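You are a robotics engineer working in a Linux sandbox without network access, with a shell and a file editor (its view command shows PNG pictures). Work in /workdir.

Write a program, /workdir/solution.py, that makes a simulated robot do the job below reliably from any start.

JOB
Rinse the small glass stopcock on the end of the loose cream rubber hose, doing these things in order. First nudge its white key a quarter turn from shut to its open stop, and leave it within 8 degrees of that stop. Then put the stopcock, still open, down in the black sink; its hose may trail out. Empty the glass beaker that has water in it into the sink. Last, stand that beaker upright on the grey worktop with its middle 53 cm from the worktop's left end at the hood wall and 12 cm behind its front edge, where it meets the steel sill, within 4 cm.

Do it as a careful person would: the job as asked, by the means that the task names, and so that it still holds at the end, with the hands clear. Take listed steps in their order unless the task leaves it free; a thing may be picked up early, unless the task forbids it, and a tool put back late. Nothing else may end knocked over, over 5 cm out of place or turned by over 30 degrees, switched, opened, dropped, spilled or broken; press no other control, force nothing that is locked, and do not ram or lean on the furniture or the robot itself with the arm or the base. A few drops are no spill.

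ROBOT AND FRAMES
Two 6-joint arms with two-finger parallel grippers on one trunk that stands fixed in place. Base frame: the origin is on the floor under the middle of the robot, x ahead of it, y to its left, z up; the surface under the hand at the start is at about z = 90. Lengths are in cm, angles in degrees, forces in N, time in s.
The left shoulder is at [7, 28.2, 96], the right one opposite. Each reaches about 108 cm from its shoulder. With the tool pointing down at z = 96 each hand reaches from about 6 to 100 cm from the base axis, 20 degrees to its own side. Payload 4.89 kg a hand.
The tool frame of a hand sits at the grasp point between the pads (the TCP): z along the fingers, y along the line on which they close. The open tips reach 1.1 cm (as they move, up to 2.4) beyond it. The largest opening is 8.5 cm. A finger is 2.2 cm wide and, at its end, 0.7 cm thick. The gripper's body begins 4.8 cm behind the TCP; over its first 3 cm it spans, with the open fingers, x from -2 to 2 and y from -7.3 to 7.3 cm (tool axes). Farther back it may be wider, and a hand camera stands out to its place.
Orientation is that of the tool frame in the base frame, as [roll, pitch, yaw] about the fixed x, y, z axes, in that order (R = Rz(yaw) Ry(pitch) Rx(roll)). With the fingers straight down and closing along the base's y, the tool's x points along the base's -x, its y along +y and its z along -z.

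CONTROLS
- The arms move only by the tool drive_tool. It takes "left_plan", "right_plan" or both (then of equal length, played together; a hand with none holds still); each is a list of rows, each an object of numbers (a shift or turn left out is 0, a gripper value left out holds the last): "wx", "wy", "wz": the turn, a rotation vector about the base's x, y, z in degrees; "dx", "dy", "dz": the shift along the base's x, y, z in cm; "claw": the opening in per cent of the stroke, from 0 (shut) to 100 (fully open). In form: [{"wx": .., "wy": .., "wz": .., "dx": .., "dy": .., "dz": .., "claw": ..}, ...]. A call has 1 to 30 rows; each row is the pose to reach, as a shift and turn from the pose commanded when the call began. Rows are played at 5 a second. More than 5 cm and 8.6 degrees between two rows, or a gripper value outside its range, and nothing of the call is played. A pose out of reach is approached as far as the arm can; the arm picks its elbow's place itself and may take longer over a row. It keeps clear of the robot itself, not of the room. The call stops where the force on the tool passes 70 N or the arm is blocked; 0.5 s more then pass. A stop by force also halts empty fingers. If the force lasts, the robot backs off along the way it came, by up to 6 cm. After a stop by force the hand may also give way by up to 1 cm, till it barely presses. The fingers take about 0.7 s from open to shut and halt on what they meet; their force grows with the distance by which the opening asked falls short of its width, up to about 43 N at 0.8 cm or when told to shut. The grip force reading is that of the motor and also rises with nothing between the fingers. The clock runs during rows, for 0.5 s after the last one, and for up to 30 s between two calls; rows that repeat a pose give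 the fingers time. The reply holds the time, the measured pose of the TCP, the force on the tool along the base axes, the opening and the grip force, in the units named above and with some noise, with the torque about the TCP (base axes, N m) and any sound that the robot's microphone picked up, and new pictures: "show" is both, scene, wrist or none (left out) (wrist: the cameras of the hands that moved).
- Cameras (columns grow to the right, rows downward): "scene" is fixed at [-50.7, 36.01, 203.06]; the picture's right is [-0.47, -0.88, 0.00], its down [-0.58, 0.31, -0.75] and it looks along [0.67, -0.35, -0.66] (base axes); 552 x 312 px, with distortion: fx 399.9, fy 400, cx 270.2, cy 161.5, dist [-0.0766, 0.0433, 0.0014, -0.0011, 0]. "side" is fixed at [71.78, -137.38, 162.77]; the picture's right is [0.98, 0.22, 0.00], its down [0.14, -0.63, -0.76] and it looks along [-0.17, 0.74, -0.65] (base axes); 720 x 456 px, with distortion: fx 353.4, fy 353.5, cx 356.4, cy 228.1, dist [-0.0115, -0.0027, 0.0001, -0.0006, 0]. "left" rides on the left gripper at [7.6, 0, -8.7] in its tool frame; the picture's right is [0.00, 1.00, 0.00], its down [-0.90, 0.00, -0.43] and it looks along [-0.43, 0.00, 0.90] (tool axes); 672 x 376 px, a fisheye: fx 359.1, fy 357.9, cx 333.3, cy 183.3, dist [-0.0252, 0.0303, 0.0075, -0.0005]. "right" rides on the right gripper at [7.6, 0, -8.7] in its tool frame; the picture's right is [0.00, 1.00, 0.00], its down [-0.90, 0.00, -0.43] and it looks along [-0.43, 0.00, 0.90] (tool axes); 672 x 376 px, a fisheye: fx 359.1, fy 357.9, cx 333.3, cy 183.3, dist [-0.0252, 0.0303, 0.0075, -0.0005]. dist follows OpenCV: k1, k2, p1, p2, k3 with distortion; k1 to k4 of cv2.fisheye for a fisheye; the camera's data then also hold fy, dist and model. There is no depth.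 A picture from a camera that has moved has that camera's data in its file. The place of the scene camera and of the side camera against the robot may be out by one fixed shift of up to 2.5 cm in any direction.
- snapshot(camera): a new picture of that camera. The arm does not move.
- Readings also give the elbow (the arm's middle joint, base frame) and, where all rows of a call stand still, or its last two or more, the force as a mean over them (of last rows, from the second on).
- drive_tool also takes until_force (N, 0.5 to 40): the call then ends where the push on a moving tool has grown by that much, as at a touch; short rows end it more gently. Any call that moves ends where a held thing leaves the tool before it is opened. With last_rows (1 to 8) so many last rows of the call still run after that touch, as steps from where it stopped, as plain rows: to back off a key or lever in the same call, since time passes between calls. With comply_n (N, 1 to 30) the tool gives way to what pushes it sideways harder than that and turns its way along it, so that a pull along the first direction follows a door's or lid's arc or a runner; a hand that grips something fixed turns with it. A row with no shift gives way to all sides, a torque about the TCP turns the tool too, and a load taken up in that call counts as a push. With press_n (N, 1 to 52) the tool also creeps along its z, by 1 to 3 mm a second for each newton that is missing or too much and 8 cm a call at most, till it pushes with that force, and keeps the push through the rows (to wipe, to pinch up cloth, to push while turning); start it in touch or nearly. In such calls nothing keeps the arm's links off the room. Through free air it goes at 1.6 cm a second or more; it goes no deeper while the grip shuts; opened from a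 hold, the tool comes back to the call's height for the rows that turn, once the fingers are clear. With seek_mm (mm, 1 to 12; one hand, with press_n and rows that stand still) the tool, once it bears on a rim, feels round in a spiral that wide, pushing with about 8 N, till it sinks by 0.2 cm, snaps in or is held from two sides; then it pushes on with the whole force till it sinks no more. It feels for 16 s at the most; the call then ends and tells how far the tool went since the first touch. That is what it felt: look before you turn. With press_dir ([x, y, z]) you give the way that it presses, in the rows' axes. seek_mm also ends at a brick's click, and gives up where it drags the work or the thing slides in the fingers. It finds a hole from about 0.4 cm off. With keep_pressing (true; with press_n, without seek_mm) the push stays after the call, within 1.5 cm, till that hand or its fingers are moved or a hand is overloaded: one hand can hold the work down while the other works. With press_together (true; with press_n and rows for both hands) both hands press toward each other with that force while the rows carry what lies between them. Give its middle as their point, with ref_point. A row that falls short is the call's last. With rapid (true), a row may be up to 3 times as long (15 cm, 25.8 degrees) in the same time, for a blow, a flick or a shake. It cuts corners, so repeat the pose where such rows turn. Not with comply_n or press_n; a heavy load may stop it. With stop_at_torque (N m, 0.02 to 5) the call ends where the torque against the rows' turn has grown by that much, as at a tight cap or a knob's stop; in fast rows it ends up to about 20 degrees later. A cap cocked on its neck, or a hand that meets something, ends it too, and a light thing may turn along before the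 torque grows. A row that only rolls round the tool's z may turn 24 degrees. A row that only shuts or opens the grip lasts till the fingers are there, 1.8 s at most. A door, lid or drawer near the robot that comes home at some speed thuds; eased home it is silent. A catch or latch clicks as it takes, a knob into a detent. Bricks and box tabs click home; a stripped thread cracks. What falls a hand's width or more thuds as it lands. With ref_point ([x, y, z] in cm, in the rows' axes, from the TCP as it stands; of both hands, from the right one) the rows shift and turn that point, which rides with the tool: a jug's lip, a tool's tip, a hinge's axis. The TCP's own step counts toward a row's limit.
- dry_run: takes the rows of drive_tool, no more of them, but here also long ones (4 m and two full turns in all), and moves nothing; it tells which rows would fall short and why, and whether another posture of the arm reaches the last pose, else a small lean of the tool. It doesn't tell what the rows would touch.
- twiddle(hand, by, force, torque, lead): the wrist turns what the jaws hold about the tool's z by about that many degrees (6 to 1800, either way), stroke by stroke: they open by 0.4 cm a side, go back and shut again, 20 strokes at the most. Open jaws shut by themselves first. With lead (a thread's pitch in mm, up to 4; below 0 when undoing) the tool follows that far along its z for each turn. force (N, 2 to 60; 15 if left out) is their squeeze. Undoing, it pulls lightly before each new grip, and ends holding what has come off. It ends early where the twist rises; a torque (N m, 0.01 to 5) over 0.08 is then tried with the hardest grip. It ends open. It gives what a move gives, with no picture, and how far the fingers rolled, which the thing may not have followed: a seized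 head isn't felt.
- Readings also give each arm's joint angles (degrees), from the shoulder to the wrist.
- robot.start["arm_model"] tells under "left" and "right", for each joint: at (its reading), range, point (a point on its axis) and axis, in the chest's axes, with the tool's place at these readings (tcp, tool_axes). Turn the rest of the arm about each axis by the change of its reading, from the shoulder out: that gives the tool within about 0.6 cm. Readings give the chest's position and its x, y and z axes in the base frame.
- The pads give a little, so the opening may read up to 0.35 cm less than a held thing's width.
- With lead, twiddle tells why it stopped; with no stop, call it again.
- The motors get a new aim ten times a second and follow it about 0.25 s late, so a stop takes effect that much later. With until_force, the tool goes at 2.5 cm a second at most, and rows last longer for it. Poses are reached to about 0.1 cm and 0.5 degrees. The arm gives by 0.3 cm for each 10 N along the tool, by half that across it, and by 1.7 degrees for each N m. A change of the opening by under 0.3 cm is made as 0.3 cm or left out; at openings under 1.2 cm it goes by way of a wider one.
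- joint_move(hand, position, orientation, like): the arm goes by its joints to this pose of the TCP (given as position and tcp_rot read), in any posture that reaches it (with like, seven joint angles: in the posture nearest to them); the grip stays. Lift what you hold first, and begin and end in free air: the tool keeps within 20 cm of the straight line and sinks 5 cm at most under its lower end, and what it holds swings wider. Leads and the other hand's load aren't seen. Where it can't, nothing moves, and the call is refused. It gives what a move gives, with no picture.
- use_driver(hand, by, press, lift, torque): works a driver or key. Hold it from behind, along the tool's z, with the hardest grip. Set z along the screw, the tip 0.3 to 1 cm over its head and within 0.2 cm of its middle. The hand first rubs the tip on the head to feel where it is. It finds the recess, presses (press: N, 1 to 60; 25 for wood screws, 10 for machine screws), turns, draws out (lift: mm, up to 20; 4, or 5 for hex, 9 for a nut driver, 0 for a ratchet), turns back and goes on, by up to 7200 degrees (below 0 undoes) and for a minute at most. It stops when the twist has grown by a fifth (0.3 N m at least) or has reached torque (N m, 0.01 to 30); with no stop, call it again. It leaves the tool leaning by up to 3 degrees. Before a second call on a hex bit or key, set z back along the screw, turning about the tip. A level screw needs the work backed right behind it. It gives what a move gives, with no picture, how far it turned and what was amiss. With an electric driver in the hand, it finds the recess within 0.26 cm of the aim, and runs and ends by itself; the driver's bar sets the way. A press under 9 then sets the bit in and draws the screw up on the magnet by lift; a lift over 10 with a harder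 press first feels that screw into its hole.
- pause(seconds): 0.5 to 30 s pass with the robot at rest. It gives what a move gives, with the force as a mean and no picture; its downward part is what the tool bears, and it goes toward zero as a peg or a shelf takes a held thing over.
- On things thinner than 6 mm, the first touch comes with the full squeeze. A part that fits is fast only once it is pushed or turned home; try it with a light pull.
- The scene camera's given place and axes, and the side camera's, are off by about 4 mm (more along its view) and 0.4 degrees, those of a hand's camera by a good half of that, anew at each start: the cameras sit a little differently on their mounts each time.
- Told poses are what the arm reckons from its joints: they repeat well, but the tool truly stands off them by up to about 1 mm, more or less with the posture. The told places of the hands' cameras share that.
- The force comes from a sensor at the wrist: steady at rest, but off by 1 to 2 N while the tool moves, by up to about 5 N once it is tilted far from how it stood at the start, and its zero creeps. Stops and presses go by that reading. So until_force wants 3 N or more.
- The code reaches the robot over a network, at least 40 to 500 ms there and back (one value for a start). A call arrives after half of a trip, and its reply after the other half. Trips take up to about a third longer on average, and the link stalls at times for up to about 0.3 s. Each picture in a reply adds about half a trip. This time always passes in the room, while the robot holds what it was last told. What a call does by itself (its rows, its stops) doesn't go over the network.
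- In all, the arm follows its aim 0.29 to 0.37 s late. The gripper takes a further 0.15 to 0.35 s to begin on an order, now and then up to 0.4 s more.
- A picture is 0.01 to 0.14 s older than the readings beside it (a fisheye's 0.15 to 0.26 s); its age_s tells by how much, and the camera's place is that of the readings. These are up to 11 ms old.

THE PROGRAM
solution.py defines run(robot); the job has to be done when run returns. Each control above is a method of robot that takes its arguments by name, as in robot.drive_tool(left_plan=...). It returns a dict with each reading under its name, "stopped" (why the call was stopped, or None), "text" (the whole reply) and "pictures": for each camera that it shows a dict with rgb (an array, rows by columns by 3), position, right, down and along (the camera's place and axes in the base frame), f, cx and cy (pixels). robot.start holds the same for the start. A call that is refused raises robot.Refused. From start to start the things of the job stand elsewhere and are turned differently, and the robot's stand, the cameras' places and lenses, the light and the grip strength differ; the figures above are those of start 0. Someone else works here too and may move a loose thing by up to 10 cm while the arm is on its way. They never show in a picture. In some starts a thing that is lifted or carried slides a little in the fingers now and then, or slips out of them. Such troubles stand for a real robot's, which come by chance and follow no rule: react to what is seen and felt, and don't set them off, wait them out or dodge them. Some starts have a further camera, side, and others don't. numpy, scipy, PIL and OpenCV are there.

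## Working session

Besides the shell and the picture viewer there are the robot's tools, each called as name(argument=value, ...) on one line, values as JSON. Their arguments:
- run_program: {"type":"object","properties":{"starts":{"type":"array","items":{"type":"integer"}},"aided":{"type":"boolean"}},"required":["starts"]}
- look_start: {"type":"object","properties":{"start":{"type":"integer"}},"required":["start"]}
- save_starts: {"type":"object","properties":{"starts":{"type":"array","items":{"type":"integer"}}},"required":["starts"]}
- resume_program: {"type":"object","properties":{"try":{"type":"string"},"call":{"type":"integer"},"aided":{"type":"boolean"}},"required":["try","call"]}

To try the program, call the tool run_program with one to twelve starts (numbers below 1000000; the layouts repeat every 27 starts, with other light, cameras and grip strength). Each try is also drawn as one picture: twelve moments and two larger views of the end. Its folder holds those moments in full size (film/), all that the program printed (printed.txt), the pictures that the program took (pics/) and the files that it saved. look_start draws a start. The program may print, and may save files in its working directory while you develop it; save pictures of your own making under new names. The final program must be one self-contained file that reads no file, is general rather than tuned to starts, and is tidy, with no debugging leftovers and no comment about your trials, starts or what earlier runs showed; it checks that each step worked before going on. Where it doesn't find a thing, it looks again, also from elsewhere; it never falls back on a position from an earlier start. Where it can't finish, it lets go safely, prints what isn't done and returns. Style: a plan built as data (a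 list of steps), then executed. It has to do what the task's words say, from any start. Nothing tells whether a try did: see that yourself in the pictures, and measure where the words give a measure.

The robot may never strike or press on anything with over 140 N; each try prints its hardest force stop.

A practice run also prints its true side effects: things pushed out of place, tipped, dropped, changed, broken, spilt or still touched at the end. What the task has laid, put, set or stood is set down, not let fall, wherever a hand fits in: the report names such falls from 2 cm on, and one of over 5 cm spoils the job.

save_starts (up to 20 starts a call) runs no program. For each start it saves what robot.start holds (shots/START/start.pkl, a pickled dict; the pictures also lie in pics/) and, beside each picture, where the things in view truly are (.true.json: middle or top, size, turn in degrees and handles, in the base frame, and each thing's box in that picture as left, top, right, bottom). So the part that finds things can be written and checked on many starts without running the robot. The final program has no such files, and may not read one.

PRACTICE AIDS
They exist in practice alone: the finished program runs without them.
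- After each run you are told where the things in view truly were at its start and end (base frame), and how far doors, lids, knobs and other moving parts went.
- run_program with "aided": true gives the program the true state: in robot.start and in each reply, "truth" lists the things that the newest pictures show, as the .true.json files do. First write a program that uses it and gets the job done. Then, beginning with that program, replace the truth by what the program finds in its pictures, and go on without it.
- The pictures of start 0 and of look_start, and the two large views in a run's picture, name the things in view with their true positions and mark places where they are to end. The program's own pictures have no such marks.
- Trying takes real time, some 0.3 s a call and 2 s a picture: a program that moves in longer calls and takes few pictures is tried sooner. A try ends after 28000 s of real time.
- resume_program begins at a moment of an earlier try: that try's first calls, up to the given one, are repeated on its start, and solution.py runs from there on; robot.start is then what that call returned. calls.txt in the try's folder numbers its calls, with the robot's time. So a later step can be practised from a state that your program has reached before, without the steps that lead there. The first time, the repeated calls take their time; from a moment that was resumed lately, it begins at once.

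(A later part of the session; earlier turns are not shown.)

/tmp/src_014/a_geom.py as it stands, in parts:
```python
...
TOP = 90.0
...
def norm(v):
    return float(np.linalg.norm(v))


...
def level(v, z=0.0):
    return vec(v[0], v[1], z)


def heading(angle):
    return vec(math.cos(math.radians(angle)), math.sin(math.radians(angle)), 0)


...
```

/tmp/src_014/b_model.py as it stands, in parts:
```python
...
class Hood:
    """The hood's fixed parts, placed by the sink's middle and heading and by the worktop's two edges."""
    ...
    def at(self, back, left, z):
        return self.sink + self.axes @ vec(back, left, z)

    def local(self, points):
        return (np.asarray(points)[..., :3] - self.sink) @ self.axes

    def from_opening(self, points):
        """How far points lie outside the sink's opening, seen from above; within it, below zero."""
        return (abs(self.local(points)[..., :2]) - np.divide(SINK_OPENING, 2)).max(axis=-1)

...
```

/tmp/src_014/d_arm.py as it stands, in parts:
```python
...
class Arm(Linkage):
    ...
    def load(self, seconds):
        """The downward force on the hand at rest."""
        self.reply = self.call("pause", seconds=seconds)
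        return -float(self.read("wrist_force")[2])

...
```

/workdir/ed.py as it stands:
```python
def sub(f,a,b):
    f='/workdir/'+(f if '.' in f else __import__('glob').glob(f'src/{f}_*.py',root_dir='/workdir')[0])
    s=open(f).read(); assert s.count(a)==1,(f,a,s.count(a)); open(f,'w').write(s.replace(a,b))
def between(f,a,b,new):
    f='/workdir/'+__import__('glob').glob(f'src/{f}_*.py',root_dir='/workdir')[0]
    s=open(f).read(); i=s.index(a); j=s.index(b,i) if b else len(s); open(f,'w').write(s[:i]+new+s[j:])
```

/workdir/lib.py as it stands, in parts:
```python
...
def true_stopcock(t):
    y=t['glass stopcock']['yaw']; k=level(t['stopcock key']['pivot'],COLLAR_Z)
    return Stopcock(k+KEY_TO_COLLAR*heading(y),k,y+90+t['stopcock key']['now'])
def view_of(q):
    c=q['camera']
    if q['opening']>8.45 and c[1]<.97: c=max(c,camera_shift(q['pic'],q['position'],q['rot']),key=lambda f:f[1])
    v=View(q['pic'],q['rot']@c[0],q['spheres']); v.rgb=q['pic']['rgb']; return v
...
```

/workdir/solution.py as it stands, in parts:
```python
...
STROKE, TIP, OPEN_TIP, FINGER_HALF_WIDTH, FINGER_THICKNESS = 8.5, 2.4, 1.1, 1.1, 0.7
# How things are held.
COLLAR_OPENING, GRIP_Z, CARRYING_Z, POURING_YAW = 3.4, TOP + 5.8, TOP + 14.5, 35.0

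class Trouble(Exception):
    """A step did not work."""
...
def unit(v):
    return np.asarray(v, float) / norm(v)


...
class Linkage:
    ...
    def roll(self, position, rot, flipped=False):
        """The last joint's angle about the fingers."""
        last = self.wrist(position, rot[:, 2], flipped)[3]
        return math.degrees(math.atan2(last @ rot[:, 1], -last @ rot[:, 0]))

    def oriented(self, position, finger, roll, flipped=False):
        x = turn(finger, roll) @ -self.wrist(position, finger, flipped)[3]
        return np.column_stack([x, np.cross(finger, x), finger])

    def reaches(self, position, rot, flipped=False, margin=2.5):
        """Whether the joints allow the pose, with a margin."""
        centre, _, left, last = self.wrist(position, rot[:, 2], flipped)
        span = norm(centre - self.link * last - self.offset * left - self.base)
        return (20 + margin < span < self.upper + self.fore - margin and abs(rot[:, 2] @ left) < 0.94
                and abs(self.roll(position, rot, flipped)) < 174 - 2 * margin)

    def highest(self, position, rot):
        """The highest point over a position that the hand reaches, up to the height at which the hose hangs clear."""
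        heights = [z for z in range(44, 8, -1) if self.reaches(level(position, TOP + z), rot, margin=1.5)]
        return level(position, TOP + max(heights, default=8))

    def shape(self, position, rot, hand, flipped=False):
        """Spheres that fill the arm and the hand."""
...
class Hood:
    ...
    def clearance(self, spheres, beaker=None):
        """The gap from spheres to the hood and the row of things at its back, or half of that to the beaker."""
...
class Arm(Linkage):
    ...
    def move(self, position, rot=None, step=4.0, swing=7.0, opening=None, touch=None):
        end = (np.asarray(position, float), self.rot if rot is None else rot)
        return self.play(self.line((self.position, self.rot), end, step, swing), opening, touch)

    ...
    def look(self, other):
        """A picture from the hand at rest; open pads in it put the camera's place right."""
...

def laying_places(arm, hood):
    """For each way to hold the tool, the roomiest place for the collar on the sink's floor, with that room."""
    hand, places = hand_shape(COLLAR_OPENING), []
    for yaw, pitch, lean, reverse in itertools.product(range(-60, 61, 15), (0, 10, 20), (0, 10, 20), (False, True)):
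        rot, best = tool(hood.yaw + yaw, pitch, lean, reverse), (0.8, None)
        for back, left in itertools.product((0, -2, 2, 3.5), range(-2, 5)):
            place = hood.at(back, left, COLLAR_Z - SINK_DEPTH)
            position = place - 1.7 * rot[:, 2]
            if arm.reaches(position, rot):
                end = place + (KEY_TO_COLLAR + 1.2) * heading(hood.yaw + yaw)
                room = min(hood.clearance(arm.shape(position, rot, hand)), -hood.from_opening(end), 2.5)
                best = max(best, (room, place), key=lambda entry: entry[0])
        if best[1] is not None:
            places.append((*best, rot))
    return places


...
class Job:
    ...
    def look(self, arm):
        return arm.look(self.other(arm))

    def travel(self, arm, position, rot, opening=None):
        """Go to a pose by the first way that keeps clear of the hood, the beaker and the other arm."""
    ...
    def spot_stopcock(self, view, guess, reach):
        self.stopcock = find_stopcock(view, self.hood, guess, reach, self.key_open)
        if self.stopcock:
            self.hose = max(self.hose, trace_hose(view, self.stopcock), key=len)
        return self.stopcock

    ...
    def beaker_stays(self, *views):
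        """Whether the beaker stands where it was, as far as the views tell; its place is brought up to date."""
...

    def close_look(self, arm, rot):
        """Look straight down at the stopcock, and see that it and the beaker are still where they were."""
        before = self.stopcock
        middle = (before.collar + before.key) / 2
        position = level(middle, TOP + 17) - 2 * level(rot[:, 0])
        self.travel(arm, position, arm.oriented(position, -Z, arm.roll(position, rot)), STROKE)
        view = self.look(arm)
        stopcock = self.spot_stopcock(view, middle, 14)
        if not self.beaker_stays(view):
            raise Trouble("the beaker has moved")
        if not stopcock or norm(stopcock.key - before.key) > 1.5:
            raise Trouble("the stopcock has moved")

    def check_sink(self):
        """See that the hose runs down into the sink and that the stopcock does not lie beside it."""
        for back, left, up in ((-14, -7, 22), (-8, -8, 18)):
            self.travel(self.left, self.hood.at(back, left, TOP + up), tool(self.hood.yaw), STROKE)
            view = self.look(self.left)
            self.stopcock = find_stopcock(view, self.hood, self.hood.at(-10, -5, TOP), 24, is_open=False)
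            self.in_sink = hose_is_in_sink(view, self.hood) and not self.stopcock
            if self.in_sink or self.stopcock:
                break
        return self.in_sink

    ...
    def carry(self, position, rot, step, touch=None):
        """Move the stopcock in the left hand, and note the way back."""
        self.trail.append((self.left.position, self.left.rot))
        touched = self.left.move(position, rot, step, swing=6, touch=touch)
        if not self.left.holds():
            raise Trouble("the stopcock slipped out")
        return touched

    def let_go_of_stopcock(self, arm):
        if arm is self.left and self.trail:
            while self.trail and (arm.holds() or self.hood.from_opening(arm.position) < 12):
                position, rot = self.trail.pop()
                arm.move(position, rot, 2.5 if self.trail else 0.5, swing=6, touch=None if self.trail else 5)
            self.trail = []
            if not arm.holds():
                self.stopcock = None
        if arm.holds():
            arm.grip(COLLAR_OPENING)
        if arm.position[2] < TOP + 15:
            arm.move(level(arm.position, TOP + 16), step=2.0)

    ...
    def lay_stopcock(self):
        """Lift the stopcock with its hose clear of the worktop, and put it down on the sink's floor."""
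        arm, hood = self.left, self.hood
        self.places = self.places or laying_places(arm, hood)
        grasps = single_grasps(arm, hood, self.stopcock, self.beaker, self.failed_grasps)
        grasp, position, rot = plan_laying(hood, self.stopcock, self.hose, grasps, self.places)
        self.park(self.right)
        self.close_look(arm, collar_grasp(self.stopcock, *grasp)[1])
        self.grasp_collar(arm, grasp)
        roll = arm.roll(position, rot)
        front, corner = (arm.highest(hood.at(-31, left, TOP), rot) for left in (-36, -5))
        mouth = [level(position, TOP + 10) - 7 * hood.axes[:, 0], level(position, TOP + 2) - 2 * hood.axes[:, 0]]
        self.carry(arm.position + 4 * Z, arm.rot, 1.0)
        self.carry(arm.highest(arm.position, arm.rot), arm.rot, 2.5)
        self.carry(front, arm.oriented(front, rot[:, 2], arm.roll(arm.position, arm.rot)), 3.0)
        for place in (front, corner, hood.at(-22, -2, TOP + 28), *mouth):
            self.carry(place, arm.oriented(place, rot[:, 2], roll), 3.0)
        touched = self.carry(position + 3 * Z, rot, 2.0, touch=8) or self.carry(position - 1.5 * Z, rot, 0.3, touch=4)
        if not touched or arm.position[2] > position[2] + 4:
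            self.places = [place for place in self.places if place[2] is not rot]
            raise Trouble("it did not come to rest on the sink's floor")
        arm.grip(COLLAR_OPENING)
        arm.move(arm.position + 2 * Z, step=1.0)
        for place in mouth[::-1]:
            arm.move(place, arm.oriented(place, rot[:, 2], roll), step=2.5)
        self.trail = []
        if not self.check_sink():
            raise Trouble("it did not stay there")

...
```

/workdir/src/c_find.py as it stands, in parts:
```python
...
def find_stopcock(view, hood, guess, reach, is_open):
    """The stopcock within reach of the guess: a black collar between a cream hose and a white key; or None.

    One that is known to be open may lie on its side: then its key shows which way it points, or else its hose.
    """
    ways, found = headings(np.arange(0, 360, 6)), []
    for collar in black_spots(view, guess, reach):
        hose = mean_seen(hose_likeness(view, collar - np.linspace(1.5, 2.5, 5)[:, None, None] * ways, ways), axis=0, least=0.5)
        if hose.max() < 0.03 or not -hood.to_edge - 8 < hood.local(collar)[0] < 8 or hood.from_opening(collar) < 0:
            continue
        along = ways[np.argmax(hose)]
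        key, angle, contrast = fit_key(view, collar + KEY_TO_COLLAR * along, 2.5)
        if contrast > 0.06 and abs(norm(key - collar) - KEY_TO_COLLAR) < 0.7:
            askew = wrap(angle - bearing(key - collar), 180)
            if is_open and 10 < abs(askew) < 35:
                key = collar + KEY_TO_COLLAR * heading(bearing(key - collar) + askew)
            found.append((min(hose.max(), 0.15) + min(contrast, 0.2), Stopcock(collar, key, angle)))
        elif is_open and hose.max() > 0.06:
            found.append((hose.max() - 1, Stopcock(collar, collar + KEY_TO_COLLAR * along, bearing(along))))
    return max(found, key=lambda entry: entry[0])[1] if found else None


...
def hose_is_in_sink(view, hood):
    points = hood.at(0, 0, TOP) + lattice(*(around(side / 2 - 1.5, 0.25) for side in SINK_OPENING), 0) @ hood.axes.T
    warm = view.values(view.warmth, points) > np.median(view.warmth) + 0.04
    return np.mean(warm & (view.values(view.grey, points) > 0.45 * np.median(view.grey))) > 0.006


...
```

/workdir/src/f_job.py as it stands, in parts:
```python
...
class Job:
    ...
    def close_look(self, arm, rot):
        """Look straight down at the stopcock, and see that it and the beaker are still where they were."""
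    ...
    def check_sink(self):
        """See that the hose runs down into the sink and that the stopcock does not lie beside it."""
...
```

View /workdir/v/a.png

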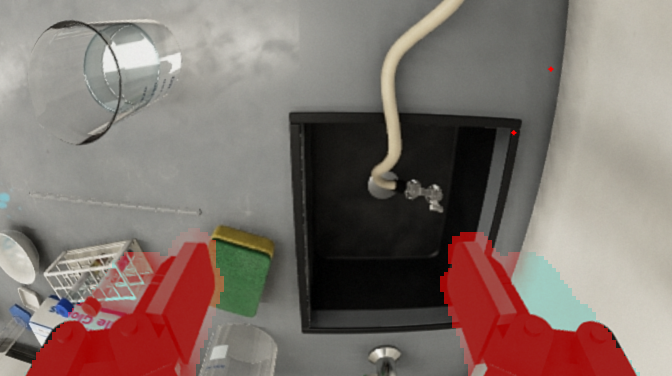

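```bash
cd /workdir && python - <<'E'
from ed import *
sub('src/c_find.py','hood.from_opening(collar) < 0:','hood.from_opening(collar) < 2:')
E
python - <<'E'
from lib import *
n=0
for run in sorted(glob.glob('runs/0[0-9][0-9]_start*')):
    if int(run[5:8])<9: continue
    for f in sorted(glob.glob(run+'/snap_*check_sink.pkl')):
        q=pickle.load(open(f,'rb')); v=view_of(q); h=Hood(*q['hood']); n+=1
        r=find_stopcock(v,h,h.at(-10,-5,TOP),24,False)
        if r or not hose_is_in_sink(v,h): print(f, r and r.collar.round(), hose_is_in_sink(v,h))
    for f in sorted(glob.glob(run+'/snap_*close_look.pkl')):
        q=pickle.load(open(f,'rb')); k=q['known']
        if 'stopcock key' not in k or k['glass stopcock']['tilt']>20: continue
        T=true_stopcock(k)
        if norm(q['position']-T.key)<25: continue
        v=view_of(q); r=find_stopcock(v,Hood(*q['hood']),T.key,14,False)
        if r and norm(r.key-T.key)>1: print('far off',f,r.key.round(),T.key.round())
print(n)
E
cat mock.py | head -70; cat src/x_dev.py
```

```text
far off runs/010_start99/snap_05_close_look.pkl [50.  2. 91.] [50.  4. 91.]
far off runs/011_start110/snap_10_close_look.pkl [27. -2. 91.] [46. -6. 91.]
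29
"""kinematic stand-in: catches typos and unreachable/colliding paths. usage: mock.py [layouts]"""
import sys,os,copy
from lib import *
src=open('/workdir/solution.py').read()
def trial(s,verbose=False):
    G={'__name__':'m'}; exec(compile(src,'solution.py','exec'),G); st=load(s); t=truth(s); T=true_stopcock(t)
    hood=G['Hood'](vec(*t['cup sink_top']['top']),0,33,15); W=dict(key=T.key,collar=T.collar,turned=0,bk=level(t['tall beaker']['centre'],90),load=3.9,held=None); worst={}
    class Rb:
        class Refused(Exception): pass
        start=st
        def __init__(r): r.s=dict(st); r.s.pop('pictures'); r.arms={h:Arm(r,h) for h in('left','right')}; r.t=0
        def rep(r,stopped=None):
            for h,a in r.arms.items(): r.s[h+'_position']=a.position.round(2).tolist(); r.s[h+'_tcp_rot']=Rotation.from_matrix(a.rot).as_euler('xyz',degrees=True).tolist(); a.reply=r.s
            r.s['right_wrist_force']=[0,0,-W['load']]
            return dict(r.s,stopped=stopped,text='',time_s=round(r.t,1))
        def pause(r,seconds): r.t+=seconds; return r.rep()
        def snapshot(r,camera): return dict(pictures=st['pictures'],text='')
        def joint_move(r,hand,position,orientation,like):
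            a=r.arms[hand]; a.position=vec(*position); a.rot=Rotation.from_euler('xyz',orientation,degrees=True).as_matrix(); a.flipped=True; r.s[hand+'_joint angles']=like; return r.rep()
        def drive_tool(r,until_force=None,**kw):
            (k,rows),=kw.items(); h=k[:-5]; a=r.arms[h]; p0,R0=a.position,a.rot; assert 1<=len(rows)<=30; stop=None; r.t+=.7
            f=sys._getframe(1); who=[]
            while f:
                if f.f_locals.get('self').__class__.__name__=='Job': who.append(f.f_code.co_name)
                f=f.f_back
            for w in rows:
                p=p0+vec(w['dx'],w['dy'],w['dz']); R=Rotation.from_rotvec([w['wx'],w['wy'],w['wz']],degrees=True).as_matrix()@R0
                assert norm(p-a.position)<5 and norm(turn_vector(R@a.rot.T))<8.6,(who,norm(p-a.position),norm(turn_vector(R@a.rot.T)))
                r.t+=max(.2,norm(p-a.position)/2.5 if until_force else 0)
                if W['held']=='sc' and h==W['by']: W['collar']=W['collar']+p-a.position; W['key']=W['key']+p-a.position
                if W['held']=='bk' and h=='right': W['bk']=level(p,90)
                a.position,a.rot=p,R
                if 'claw' in w:
                    o=w['claw']*.085
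                    if o<1 and norm(p-W['collar'])<3: o=1.65; W['held']='sc'; W['by']=h
                    elif o<1 and norm(p-level(W['bk'],GRIP_Z))<2: o=7.97; W['held']='bk'
                    elif r.s[h+'_opening'] in(1.65,7.97): W['held']=None
                    r.s[h+'_opening']=o
                if W['held']=='bk' and R[2,0]<0: W['load']=1.8
                if who[:1]==['nudge']: W['turned']=90
                sp=a.shape(p,R,hand_shape(r.s[h+'_opening']),a.flipped) if a.reaches(p,R,a.flipped,0.7) else None; tag='.'.join(who[:2][::-1])
                c=-9 if sp is None else min(hood.clearance(sp,None if W['held']=='bk' or h=='right' and a.flipped else W['bk']),gap_between(sp,r.arms['left' if h=='right' else 'right'].spheres()))
                if sp is None:
                    ce,ah,le,la=a.wrist(p,R[:,2],a.flipped); sp_=norm(ce-a.link*la-a.offset*le-a.base)
                    tag+=' span' if not 20.7<sp_<a.upper+a.fore-.7 else ' sing' if abs(R[:,2]@le)>=.94 else ' roll'; W.setdefault('why',{})[tag]=(p.round().tolist(),round(sp_),round(float(R[:,2]@le),2),round(a.roll(p,R,a.flipped)))
                worst[tag]=min(worst.get(tag,9),round(c,1))
                if until_force==4 and(W['held']=='sc' and W['collar'][2]<76.8 or W['held']=='bk' and p[2]<GRIP_Z): stop='force'; break
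            return r.rep(stop)
    G['find_hood']=lambda v:hood; G['camera_shift']=lambda *a:(np.zeros(3),1)
    G['find_stopcock']=lambda *a,**k:G['Stopcock'](W['collar'],W['key'],T.yaw+90+W['turned']) if W['collar'][2]>85 else None; G['hose_is_in_sink']=lambda *a:W['collar'][2]<85
    G['fit_key']=lambda *a:(W['key'],T.yaw+90+W['turned'],.3); G['collar_is_at']=lambda *a:True
    G['find_beaker']=lambda *a,**k:(W['bk'],.9); hose=trace_hose(start_views(s)[1][1],T); G['trace_hose']=lambda *a:hose
    if os.path.exists('/workdir/mock_more.py'): exec(open('/workdir/mock_more.py').read(),dict(globals(),**locals()))
    rb=Rb(); t0=time.time(); G['run'](rb); print(s,'t',round(rb.t),'cpu',round(time.time()-t0),{k:v for k,v in worst.items() if -9<v<1},W.get('why',''))
os.makedirs('/tmp/mock',exist_ok=True); os.chdir('/tmp/mock')
for s in (map(int,sys.argv[1:]) if sys.argv[1:] else range(27)): trial(s)


import pickle, os
def log(*a):
    with open('log.txt','a') as f: print(*a,file=f)
def R1(v,n=2): return np.round(v,n).tolist() if v is not None else None
class Spy:
    def __init__(s,robot):
        s.robot=robot; s.start=robot.start; s.Refused=robot.Refused; s.known={}; s.n=0; s.calls=0; s.last=robot.start; s.note(robot.start); s.job=None
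    def note(s,rep):
        s.last=rep
        for t in rep.get('truth') or []: s.known[t['name']+('_top' if 'top' in t else '')]=t
    def __getattr__(s,name):
        def call(**kw):
            import sys
            rep=getattr(s.robot,name)(**kw); s.note(rep); s.calls+=1
            f=sys._getframe(1); who=[]
            while f:
                if f.f_locals.get('self').__class__.__name__=='Job' and f.f_code.co_name not in('look','carry'): who.append(f.f_code.co_name)
                f=f.f_back
            tag='.'.join(who[:2][::-1])
            if name=='snapshot':
                s.n+=1; cam=kw['camera']; arm=[a for a in s.job.arms if a.name==cam][0]
                pickle.dump(dict(pic=rep['pictures'][cam],known=dict(s.known),name=cam,tag=tag,camera=arm.camera,hood=s.job.hood and (s.job.hood.sink,s.job.hood.yaw,s.job.hood.to_edge,s.job.hood.to_wall),
                    spheres=np.vstack([a.spheres() for a in s.job.arms]),rot=arm.rot,position=arm.position,opening=arm.opening()),open(f'snap_{s.n:02d}_{who[0] if who else ""}.pkl','wb'))
                log(f'c{s.calls} snap {s.n} {cam} {tag}',s.facts())
            elif name!='pause' or kw['seconds']>.5:
                h='left' if 'left_plan' in kw else 'right'
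                snd=[l for l in rep['text'].splitlines() if 'sound' in l or 'hear' in l or 'microph' in l]
                log(f'c{s.calls} t{rep["time_s"]} {tag} {h[0]}',rep[h+'_position'],'F',rep[h+'_wrist_force'],'o',rep[h+'_opening'],(rep['stopped'] or '')[:90],*snd)
            return rep
        return call
    def facts(s):
        k=s.known
        if 'stopcock key' not in k or 'tall beaker' not in k: return ''
        return 'TRUE key %s %s yaw %s tilt %s bk %s'%(k['stopcock key']['pivot'],k['stopcock key']['now'],wrap(k['glass stopcock']['yaw']+180),k['glass stopcock']['tilt'],k['tall beaker']['centre'])
def _spy(name,show):
    f=globals()[name]
    def g(*a,**k):
        r=f(*a,**k); log('   ',name,None if r is None else show(r)); return r
    globals()[name]=g
_spy('find_hood',lambda h:(R1(h.sink),R1([h.yaw,h.to_edge,h.to_wall])))
_spy('find_stopcock',lambda c:('collar',R1(c.collar[:2]),'key',R1(c.key[:2]),'yaw',R1(c.yaw,1),'turned',R1(c.turned,1)))
_spy('find_beaker',lambda r:(R1(r[0][:2]),R1(r[1])))
_spy('trace_hose',lambda h:(len(h),round(wrap(bearing(h[-1])-180))))
_spy('camera_shift',lambda r:(R1(r[0]),R1(r[1])))
_spy('plan_key_turn',lambda r:(R1(r[0]),r[1] and r[1].name,r[2],r[4]))
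_spy('plan_shift',lambda r:(r[0],R1(r[1])))
_spy('hose_is_in_sink',bool)
_spy('plan_laying',lambda r:(r[0],R1(r[1]),R1(Rotation.from_matrix(r[2]).as_euler('xyz',degrees=True),0)))
_init=Job.__init__
def _init2(self,robot):
    _init(self,robot)
    if isinstance(robot,Spy): robot.job=self
Job.__init__=_init2
if 'run' in globals():
    _run=run
    def run(robot): _run(Spy(robot))
```

```bash
cd /workdir && cat src/[a-g]_*.py > solution.py && (time python mock.py) 2>&1 | grep -v '^Done' | cut -c1-260
```

```text
0 t 178 cpu 3 {'open_key.grasp_collar': 0.5, 'open_key.let_go_of_stopcock': 0.5, 'lay_stopcock.carry': 0.5, 'lay_stopcock': 0.5} 
1 t 174 cpu 3 {} 
2 t 189 cpu 3 {} 
3 t 180 cpu 3 {} 
4 t 179 cpu 3 {} 
5 t 176 cpu 3 {} 
6 t 180 cpu 3 {} 
7 t 184 cpu 3 {} 
8 t 168 cpu 3 {} 
9 t 163 cpu 3 {} 
10 t 184 cpu 3 {} 
11 t 167 cpu 3 {} 
12 t 165 cpu 3 {} 
13 t 168 cpu 3 {} 
14 t 169 cpu 3 {} 
15 t 177 cpu 3 {} 
16 t 172 cpu 3 {'grasp_collar.travel': 0.9, 'lay_stopcock.grasp_collar': 0.9, 'lay_stopcock.carry': 0.9} 
17 t 188 cpu 3 {} 
18 t 184 cpu 3 {} 
19 t 178 cpu 3 {'open_key.grasp_collar': 0.6, 'open_key.let_go_of_stopcock': 0.6} 
20 t 177 cpu 3 {} 
21 t 189 cpu 3 {} 
22 t 187 cpu 3 {} 
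23 t 181 cpu 3 {} 
24 t 177 cpu 3 {} 
25 t 178 cpu 3 {} 
26 t 180 cpu 3 {} 

real	1m21.028s
user	1m19.829s
sys	0m1.460s
```

```bash
cd /workdir && cat > mock_more.py <<'E'
def _setup(G,W,hood,s,np,os,norm,heading,level):
    rng=np.random.default_rng(s+int(os.environ.get('SEED',0))); fs=G['find_stopcock']; fb=G['find_beaker']; n={'s':0,'b':0}
    what=os.environ.get('WHAT','s')
    def free(p,m): l=hood.local(p); return -33+m<l[0]<-6 and hood.from_opening(p)>m+1 and l[1]<15-m
    def fs2(*a,**k):
        n['s']+=1
        if what=='s' and n['s']==2:
            for _ in range(100):
                d=rng.uniform(5,10)*heading(rng.uniform(0,360))
                if free(W['key']+d,2) and free(W['collar']+d,2) and min(norm(level(W[k]+d-W['bk'])) for k in('key','collar'))>7: W['key']=W['key']+d; W['collar']=W['collar']+d; print('moved sc',d.round(),hood.local(W['key']).round(),end=' '); break
        return fs(*a,**k)
    def fb2(*a,**k):
        n['b']+=1
        if what=='b' and n['b']==int(os.environ.get('AT',6)):
            for _ in range(100):
                d=rng.uniform(5,10)*heading(rng.uniform(0,360))
                if free(W['bk']+d,4.5) and min(norm(level(W[k]-d-W['bk'])) for k in('key','collar'))>7: W['bk']=W['bk']+d; print('moved bk',d.round(),hood.local(W['bk']).round(),end=' '); break
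        return fb(*a,**k)
    G['find_stopcock']=fs2; G['find_beaker']=fb2
_setup(G,W,hood,s,np,os,norm,heading,level)
E
(WHAT=s python mock.py > /tmp/m_s.txt 2>&1 &  WHAT=b AT=6 python mock.py > /tmp/m_b.txt 2>&1 & WHAT=b AT=2 python mock.py > /tmp/m_b2.txt 2>&1 & wait); for f in s b b2; do echo == $f; grep -c '^Done' /tmp/m_$f.txt; grep -v '^Done' /tmp/m_$f.txt | grep -v '{} $' | grep -v 'has moved.$' | cut -c1-240; done
```

```text
== s
26
7 t 197 cpu 6 {'open_key.nudge': 0.3} 
8 t 172 cpu 5 {} {'open_key.let_go_of_stopcock span': ([63.0, -21.0, 106.0], 82, -0.36, -7), 'close_look.travel span': ([63.0, -20.0, 107.0], 81, -0.33, -6)}
Could not yet put the stopcock down in the sink: there is no free way for the left hand.
Could not yet put the stopcock down in the sink: there is no free way for the left hand.
Could not yet put the stopcock down in the sink: there is no free way for the left hand.
Could not yet put the stopcock down in the sink: there is no free way for the left hand.
Could not yet put the stopcock down in the sink: there is no free way for the left hand.
Could not yet put the stopcock down in the sink: there is no free way for the left hand.
Could not yet put the stopcock down in the sink: there is no free way for the left hand.
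Not done: put the stopcock down in the sink; empty the beaker into the sink; stand the beaker at its place.
15 t 51 cpu 4 {'open_key.grasp_collar': 0.3, 'open_key.let_go_of_stopcock': 0.4} 
== b
27
0 t 181 cpu 4 {'open_key.grasp_collar': 0.5, 'open_key.let_go_of_stopcock': 0.5, 'lay_stopcock.carry': 0.5, 'lay_stopcock': 0.5} 
16 t 175 cpu 3 {'grasp_collar.travel': 0.9, 'lay_stopcock.grasp_collar': 0.9, 'lay_stopcock.carry': 0.9} 
19 t 181 cpu 4 {'open_key.grasp_collar': 0.6, 'open_key.let_go_of_stopcock': 0.6} 
== b2
27
0 t 179 cpu 4 {'lay_stopcock.carry': 0.5, 'lay_stopcock': 0.5} 
3 t 181 cpu 6 {'lay_stopcock.carry': 0.6, 'lay_stopcock': 0.6} 
10 t 188 cpu 5 {'lay_stopcock.carry': 0.9, 'lay_stopcock': 0.9} 
17 t 189 cpu 4 {'lay_stopcock.carry': 0.7, 'lay_stopcock': 0.7} 
18 t 181 cpu 6 {'open_key.nudge': 0.9} 
19 t 174 cpu 5 {'open_key.grasp_collar': 0.7, 'open_key.let_go_of_stopcock': 0.7} 
25 t 180 cpu 4 {'lay_stopcock.carry': -0.5, 'lay_stopcock': -0.5} 
```

```bash
cd /workdir && python - <<'E'
from ed import *
between('f','    def close_look(','    def check_sink(','''    def close_look(self, arm, rot):
        """Look straight down at the stopcock, and see that it and the beaker are still where they were."""
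        before, views = self.stopcock, []
        middle = (before.collar + before.key) / 2
        for nearer in (0, 5, 10):
            position = level(middle, TOP + 17) - 2 * level(rot[:, 0]) + nearer * unit(level(arm.base - middle))
            down = arm.oriented(position, -Z, arm.roll(position, rot))
            if arm.reaches(position, down, margin=1.0):
                self.travel(arm, position, down, STROKE)
                views.append(self.look(arm))
                if self.spot_stopcock(views[-1], middle, 14):
                    break
        if not self.beaker_stays(*views):
            raise Trouble("the beaker has moved")
        if not self.stopcock or norm(self.stopcock.key - before.key) > 1.5:
            raise Trouble("the stopcock has moved")

''')
sub('f','''            arm.move(level(arm.position, TOP + 16), step=2.0)''','''            arm.move(arm.highest(arm.position, arm.rot, 16), step=2.0)''')
sub('b','''    def highest(self, position, rot):
        """The highest point over a position that the hand reaches, up to the height at which the hose hangs clear."""
        heights = [z for z in range(44, 8, -1) if''','''    def highest(self, position, rot, most):
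        """The highest point over a position that the hand reaches, up to a height over the worktop."""
        heights = [z for z in range(most, 8, -1) if''')
sub('f','arm.highest(hood.at(-31, left, TOP), rot)','arm.highest(hood.at(-31, left, TOP), rot, HOSE_CLEAR)')
sub('f','self.carry(arm.highest(arm.position, arm.rot), arm.rot, 2.5)','self.carry(arm.highest(arm.position, arm.rot, HOSE_CLEAR), arm.rot, 2.5)')
sub('a','''COLLAR_OPENING, GRIP_Z, CARRYING_Z, POURING_YAW = 3.4, TOP + 5.8, TOP + 14.5, 35.0''','''COLLAR_OPENING, HOSE_CLEAR = 3.4, 44
GRIP_Z, CARRYING_Z, POURING_YAW = TOP + 5.8, TOP + 14.5, 35.0''')
sub('e','def laying_places(arm, hood):','def laying_places(arm, hood, beaker):')
sub('e','room = min(hood.clearance(arm.shape(position, rot, hand)), ','room = min(hood.clearance(arm.shape(position, rot, hand), beaker), ')
sub('f','laying_places(arm, hood)','laying_places(arm, hood, self.beaker)')
E
cat src/[a-g]_*.py > solution.py
(WHAT=s python mock.py > /tmp/m_s.txt 2>&1 & WHAT=s SEED=100 python mock.py > /tmp/m_s2.txt 2>&1 &  WHAT=n python mock.py > /tmp/m_b.txt 2>&1 & WHAT=b AT=2 python mock.py > /tmp/m_b2.txt 2>&1 & wait); for f in s s2 b b2; do echo == $f; grep -c '^Done' /tmp/m_$f.txt; grep -v '^Done' /tmp/m_$f.txt | grep -v '{} $' | grep -v 'has moved.$' | uniq | cut -c1-240; done
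```

```text
== s
27
7 t 197 cpu 6 {'open_key.nudge': 0.3} 
15 t 181 cpu 3 {'open_key.grasp_collar': 0.3, 'open_key.let_go_of_stopcock': 0.4} 
== s2
26
1 t 170 cpu 7 {'open_key.grasp_collar': 0.8, 'open_key.let_go_of_stopcock': 0.8} 
7 t 184 cpu 5 {'open_key.nudge': 0.9} 
Could not yet nudge the key to its open stop: there is no room to work on the key.
Not done: nudge the key to its open stop; put the stopcock down in the sink; empty the beaker into the sink; stand the beaker at its place.
25 t 197 cpu 8 {'grasp_collar.travel': 0.4, 'make_room.grasp_collar': 0.4, 'make_room.carry': 0.6} 
== b
27
0 t 178 cpu 8 {'open_key.grasp_collar': 0.5, 'open_key.let_go_of_stopcock': 0.5, 'lay_stopcock.carry': 0.5, 'lay_stopcock': 0.5} 
16 t 172 cpu 6 {'grasp_collar.travel': 0.9, 'lay_stopcock.grasp_collar': 0.9, 'lay_stopcock.carry': 0.9} 
19 t 178 cpu 7 {'open_key.grasp_collar': 0.6, 'open_key.let_go_of_stopcock': 0.6} 
== b2
27
0 t 179 cpu 8 {'lay_stopcock.carry': 0.5, 'lay_stopcock': 0.5} 
3 t 182 cpu 7 {'lay_stopcock.carry': 0.9, 'lay_stopcock': 0.9} 
7 t 180 cpu 5 {'lay_stopcock.carry': 0.2, 'lay_stopcock': 0.2} 
18 t 181 cpu 7 {'open_key.nudge': 0.9} 
19 t 174 cpu 7 {'open_key.grasp_collar': 0.7, 'open_key.let_go_of_stopcock': 0.7} 
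25 t 180 cpu 6 {'lay_stopcock.carry': -0.5, 'lay_stopcock': -0.5} 
```

```bash
cd /workdir && mv mock_more.py mock_more_moved.txt && cat src/[a-g]_*.py > solution.py && python -m py_compile solution.py && grep -c truth solution.py; md5sum solution.py; cp solution.py /tmp/sol_015.py
```

```text
0
ff5aad354ecd3c2cc18290cf75989c8c  solution.py
```

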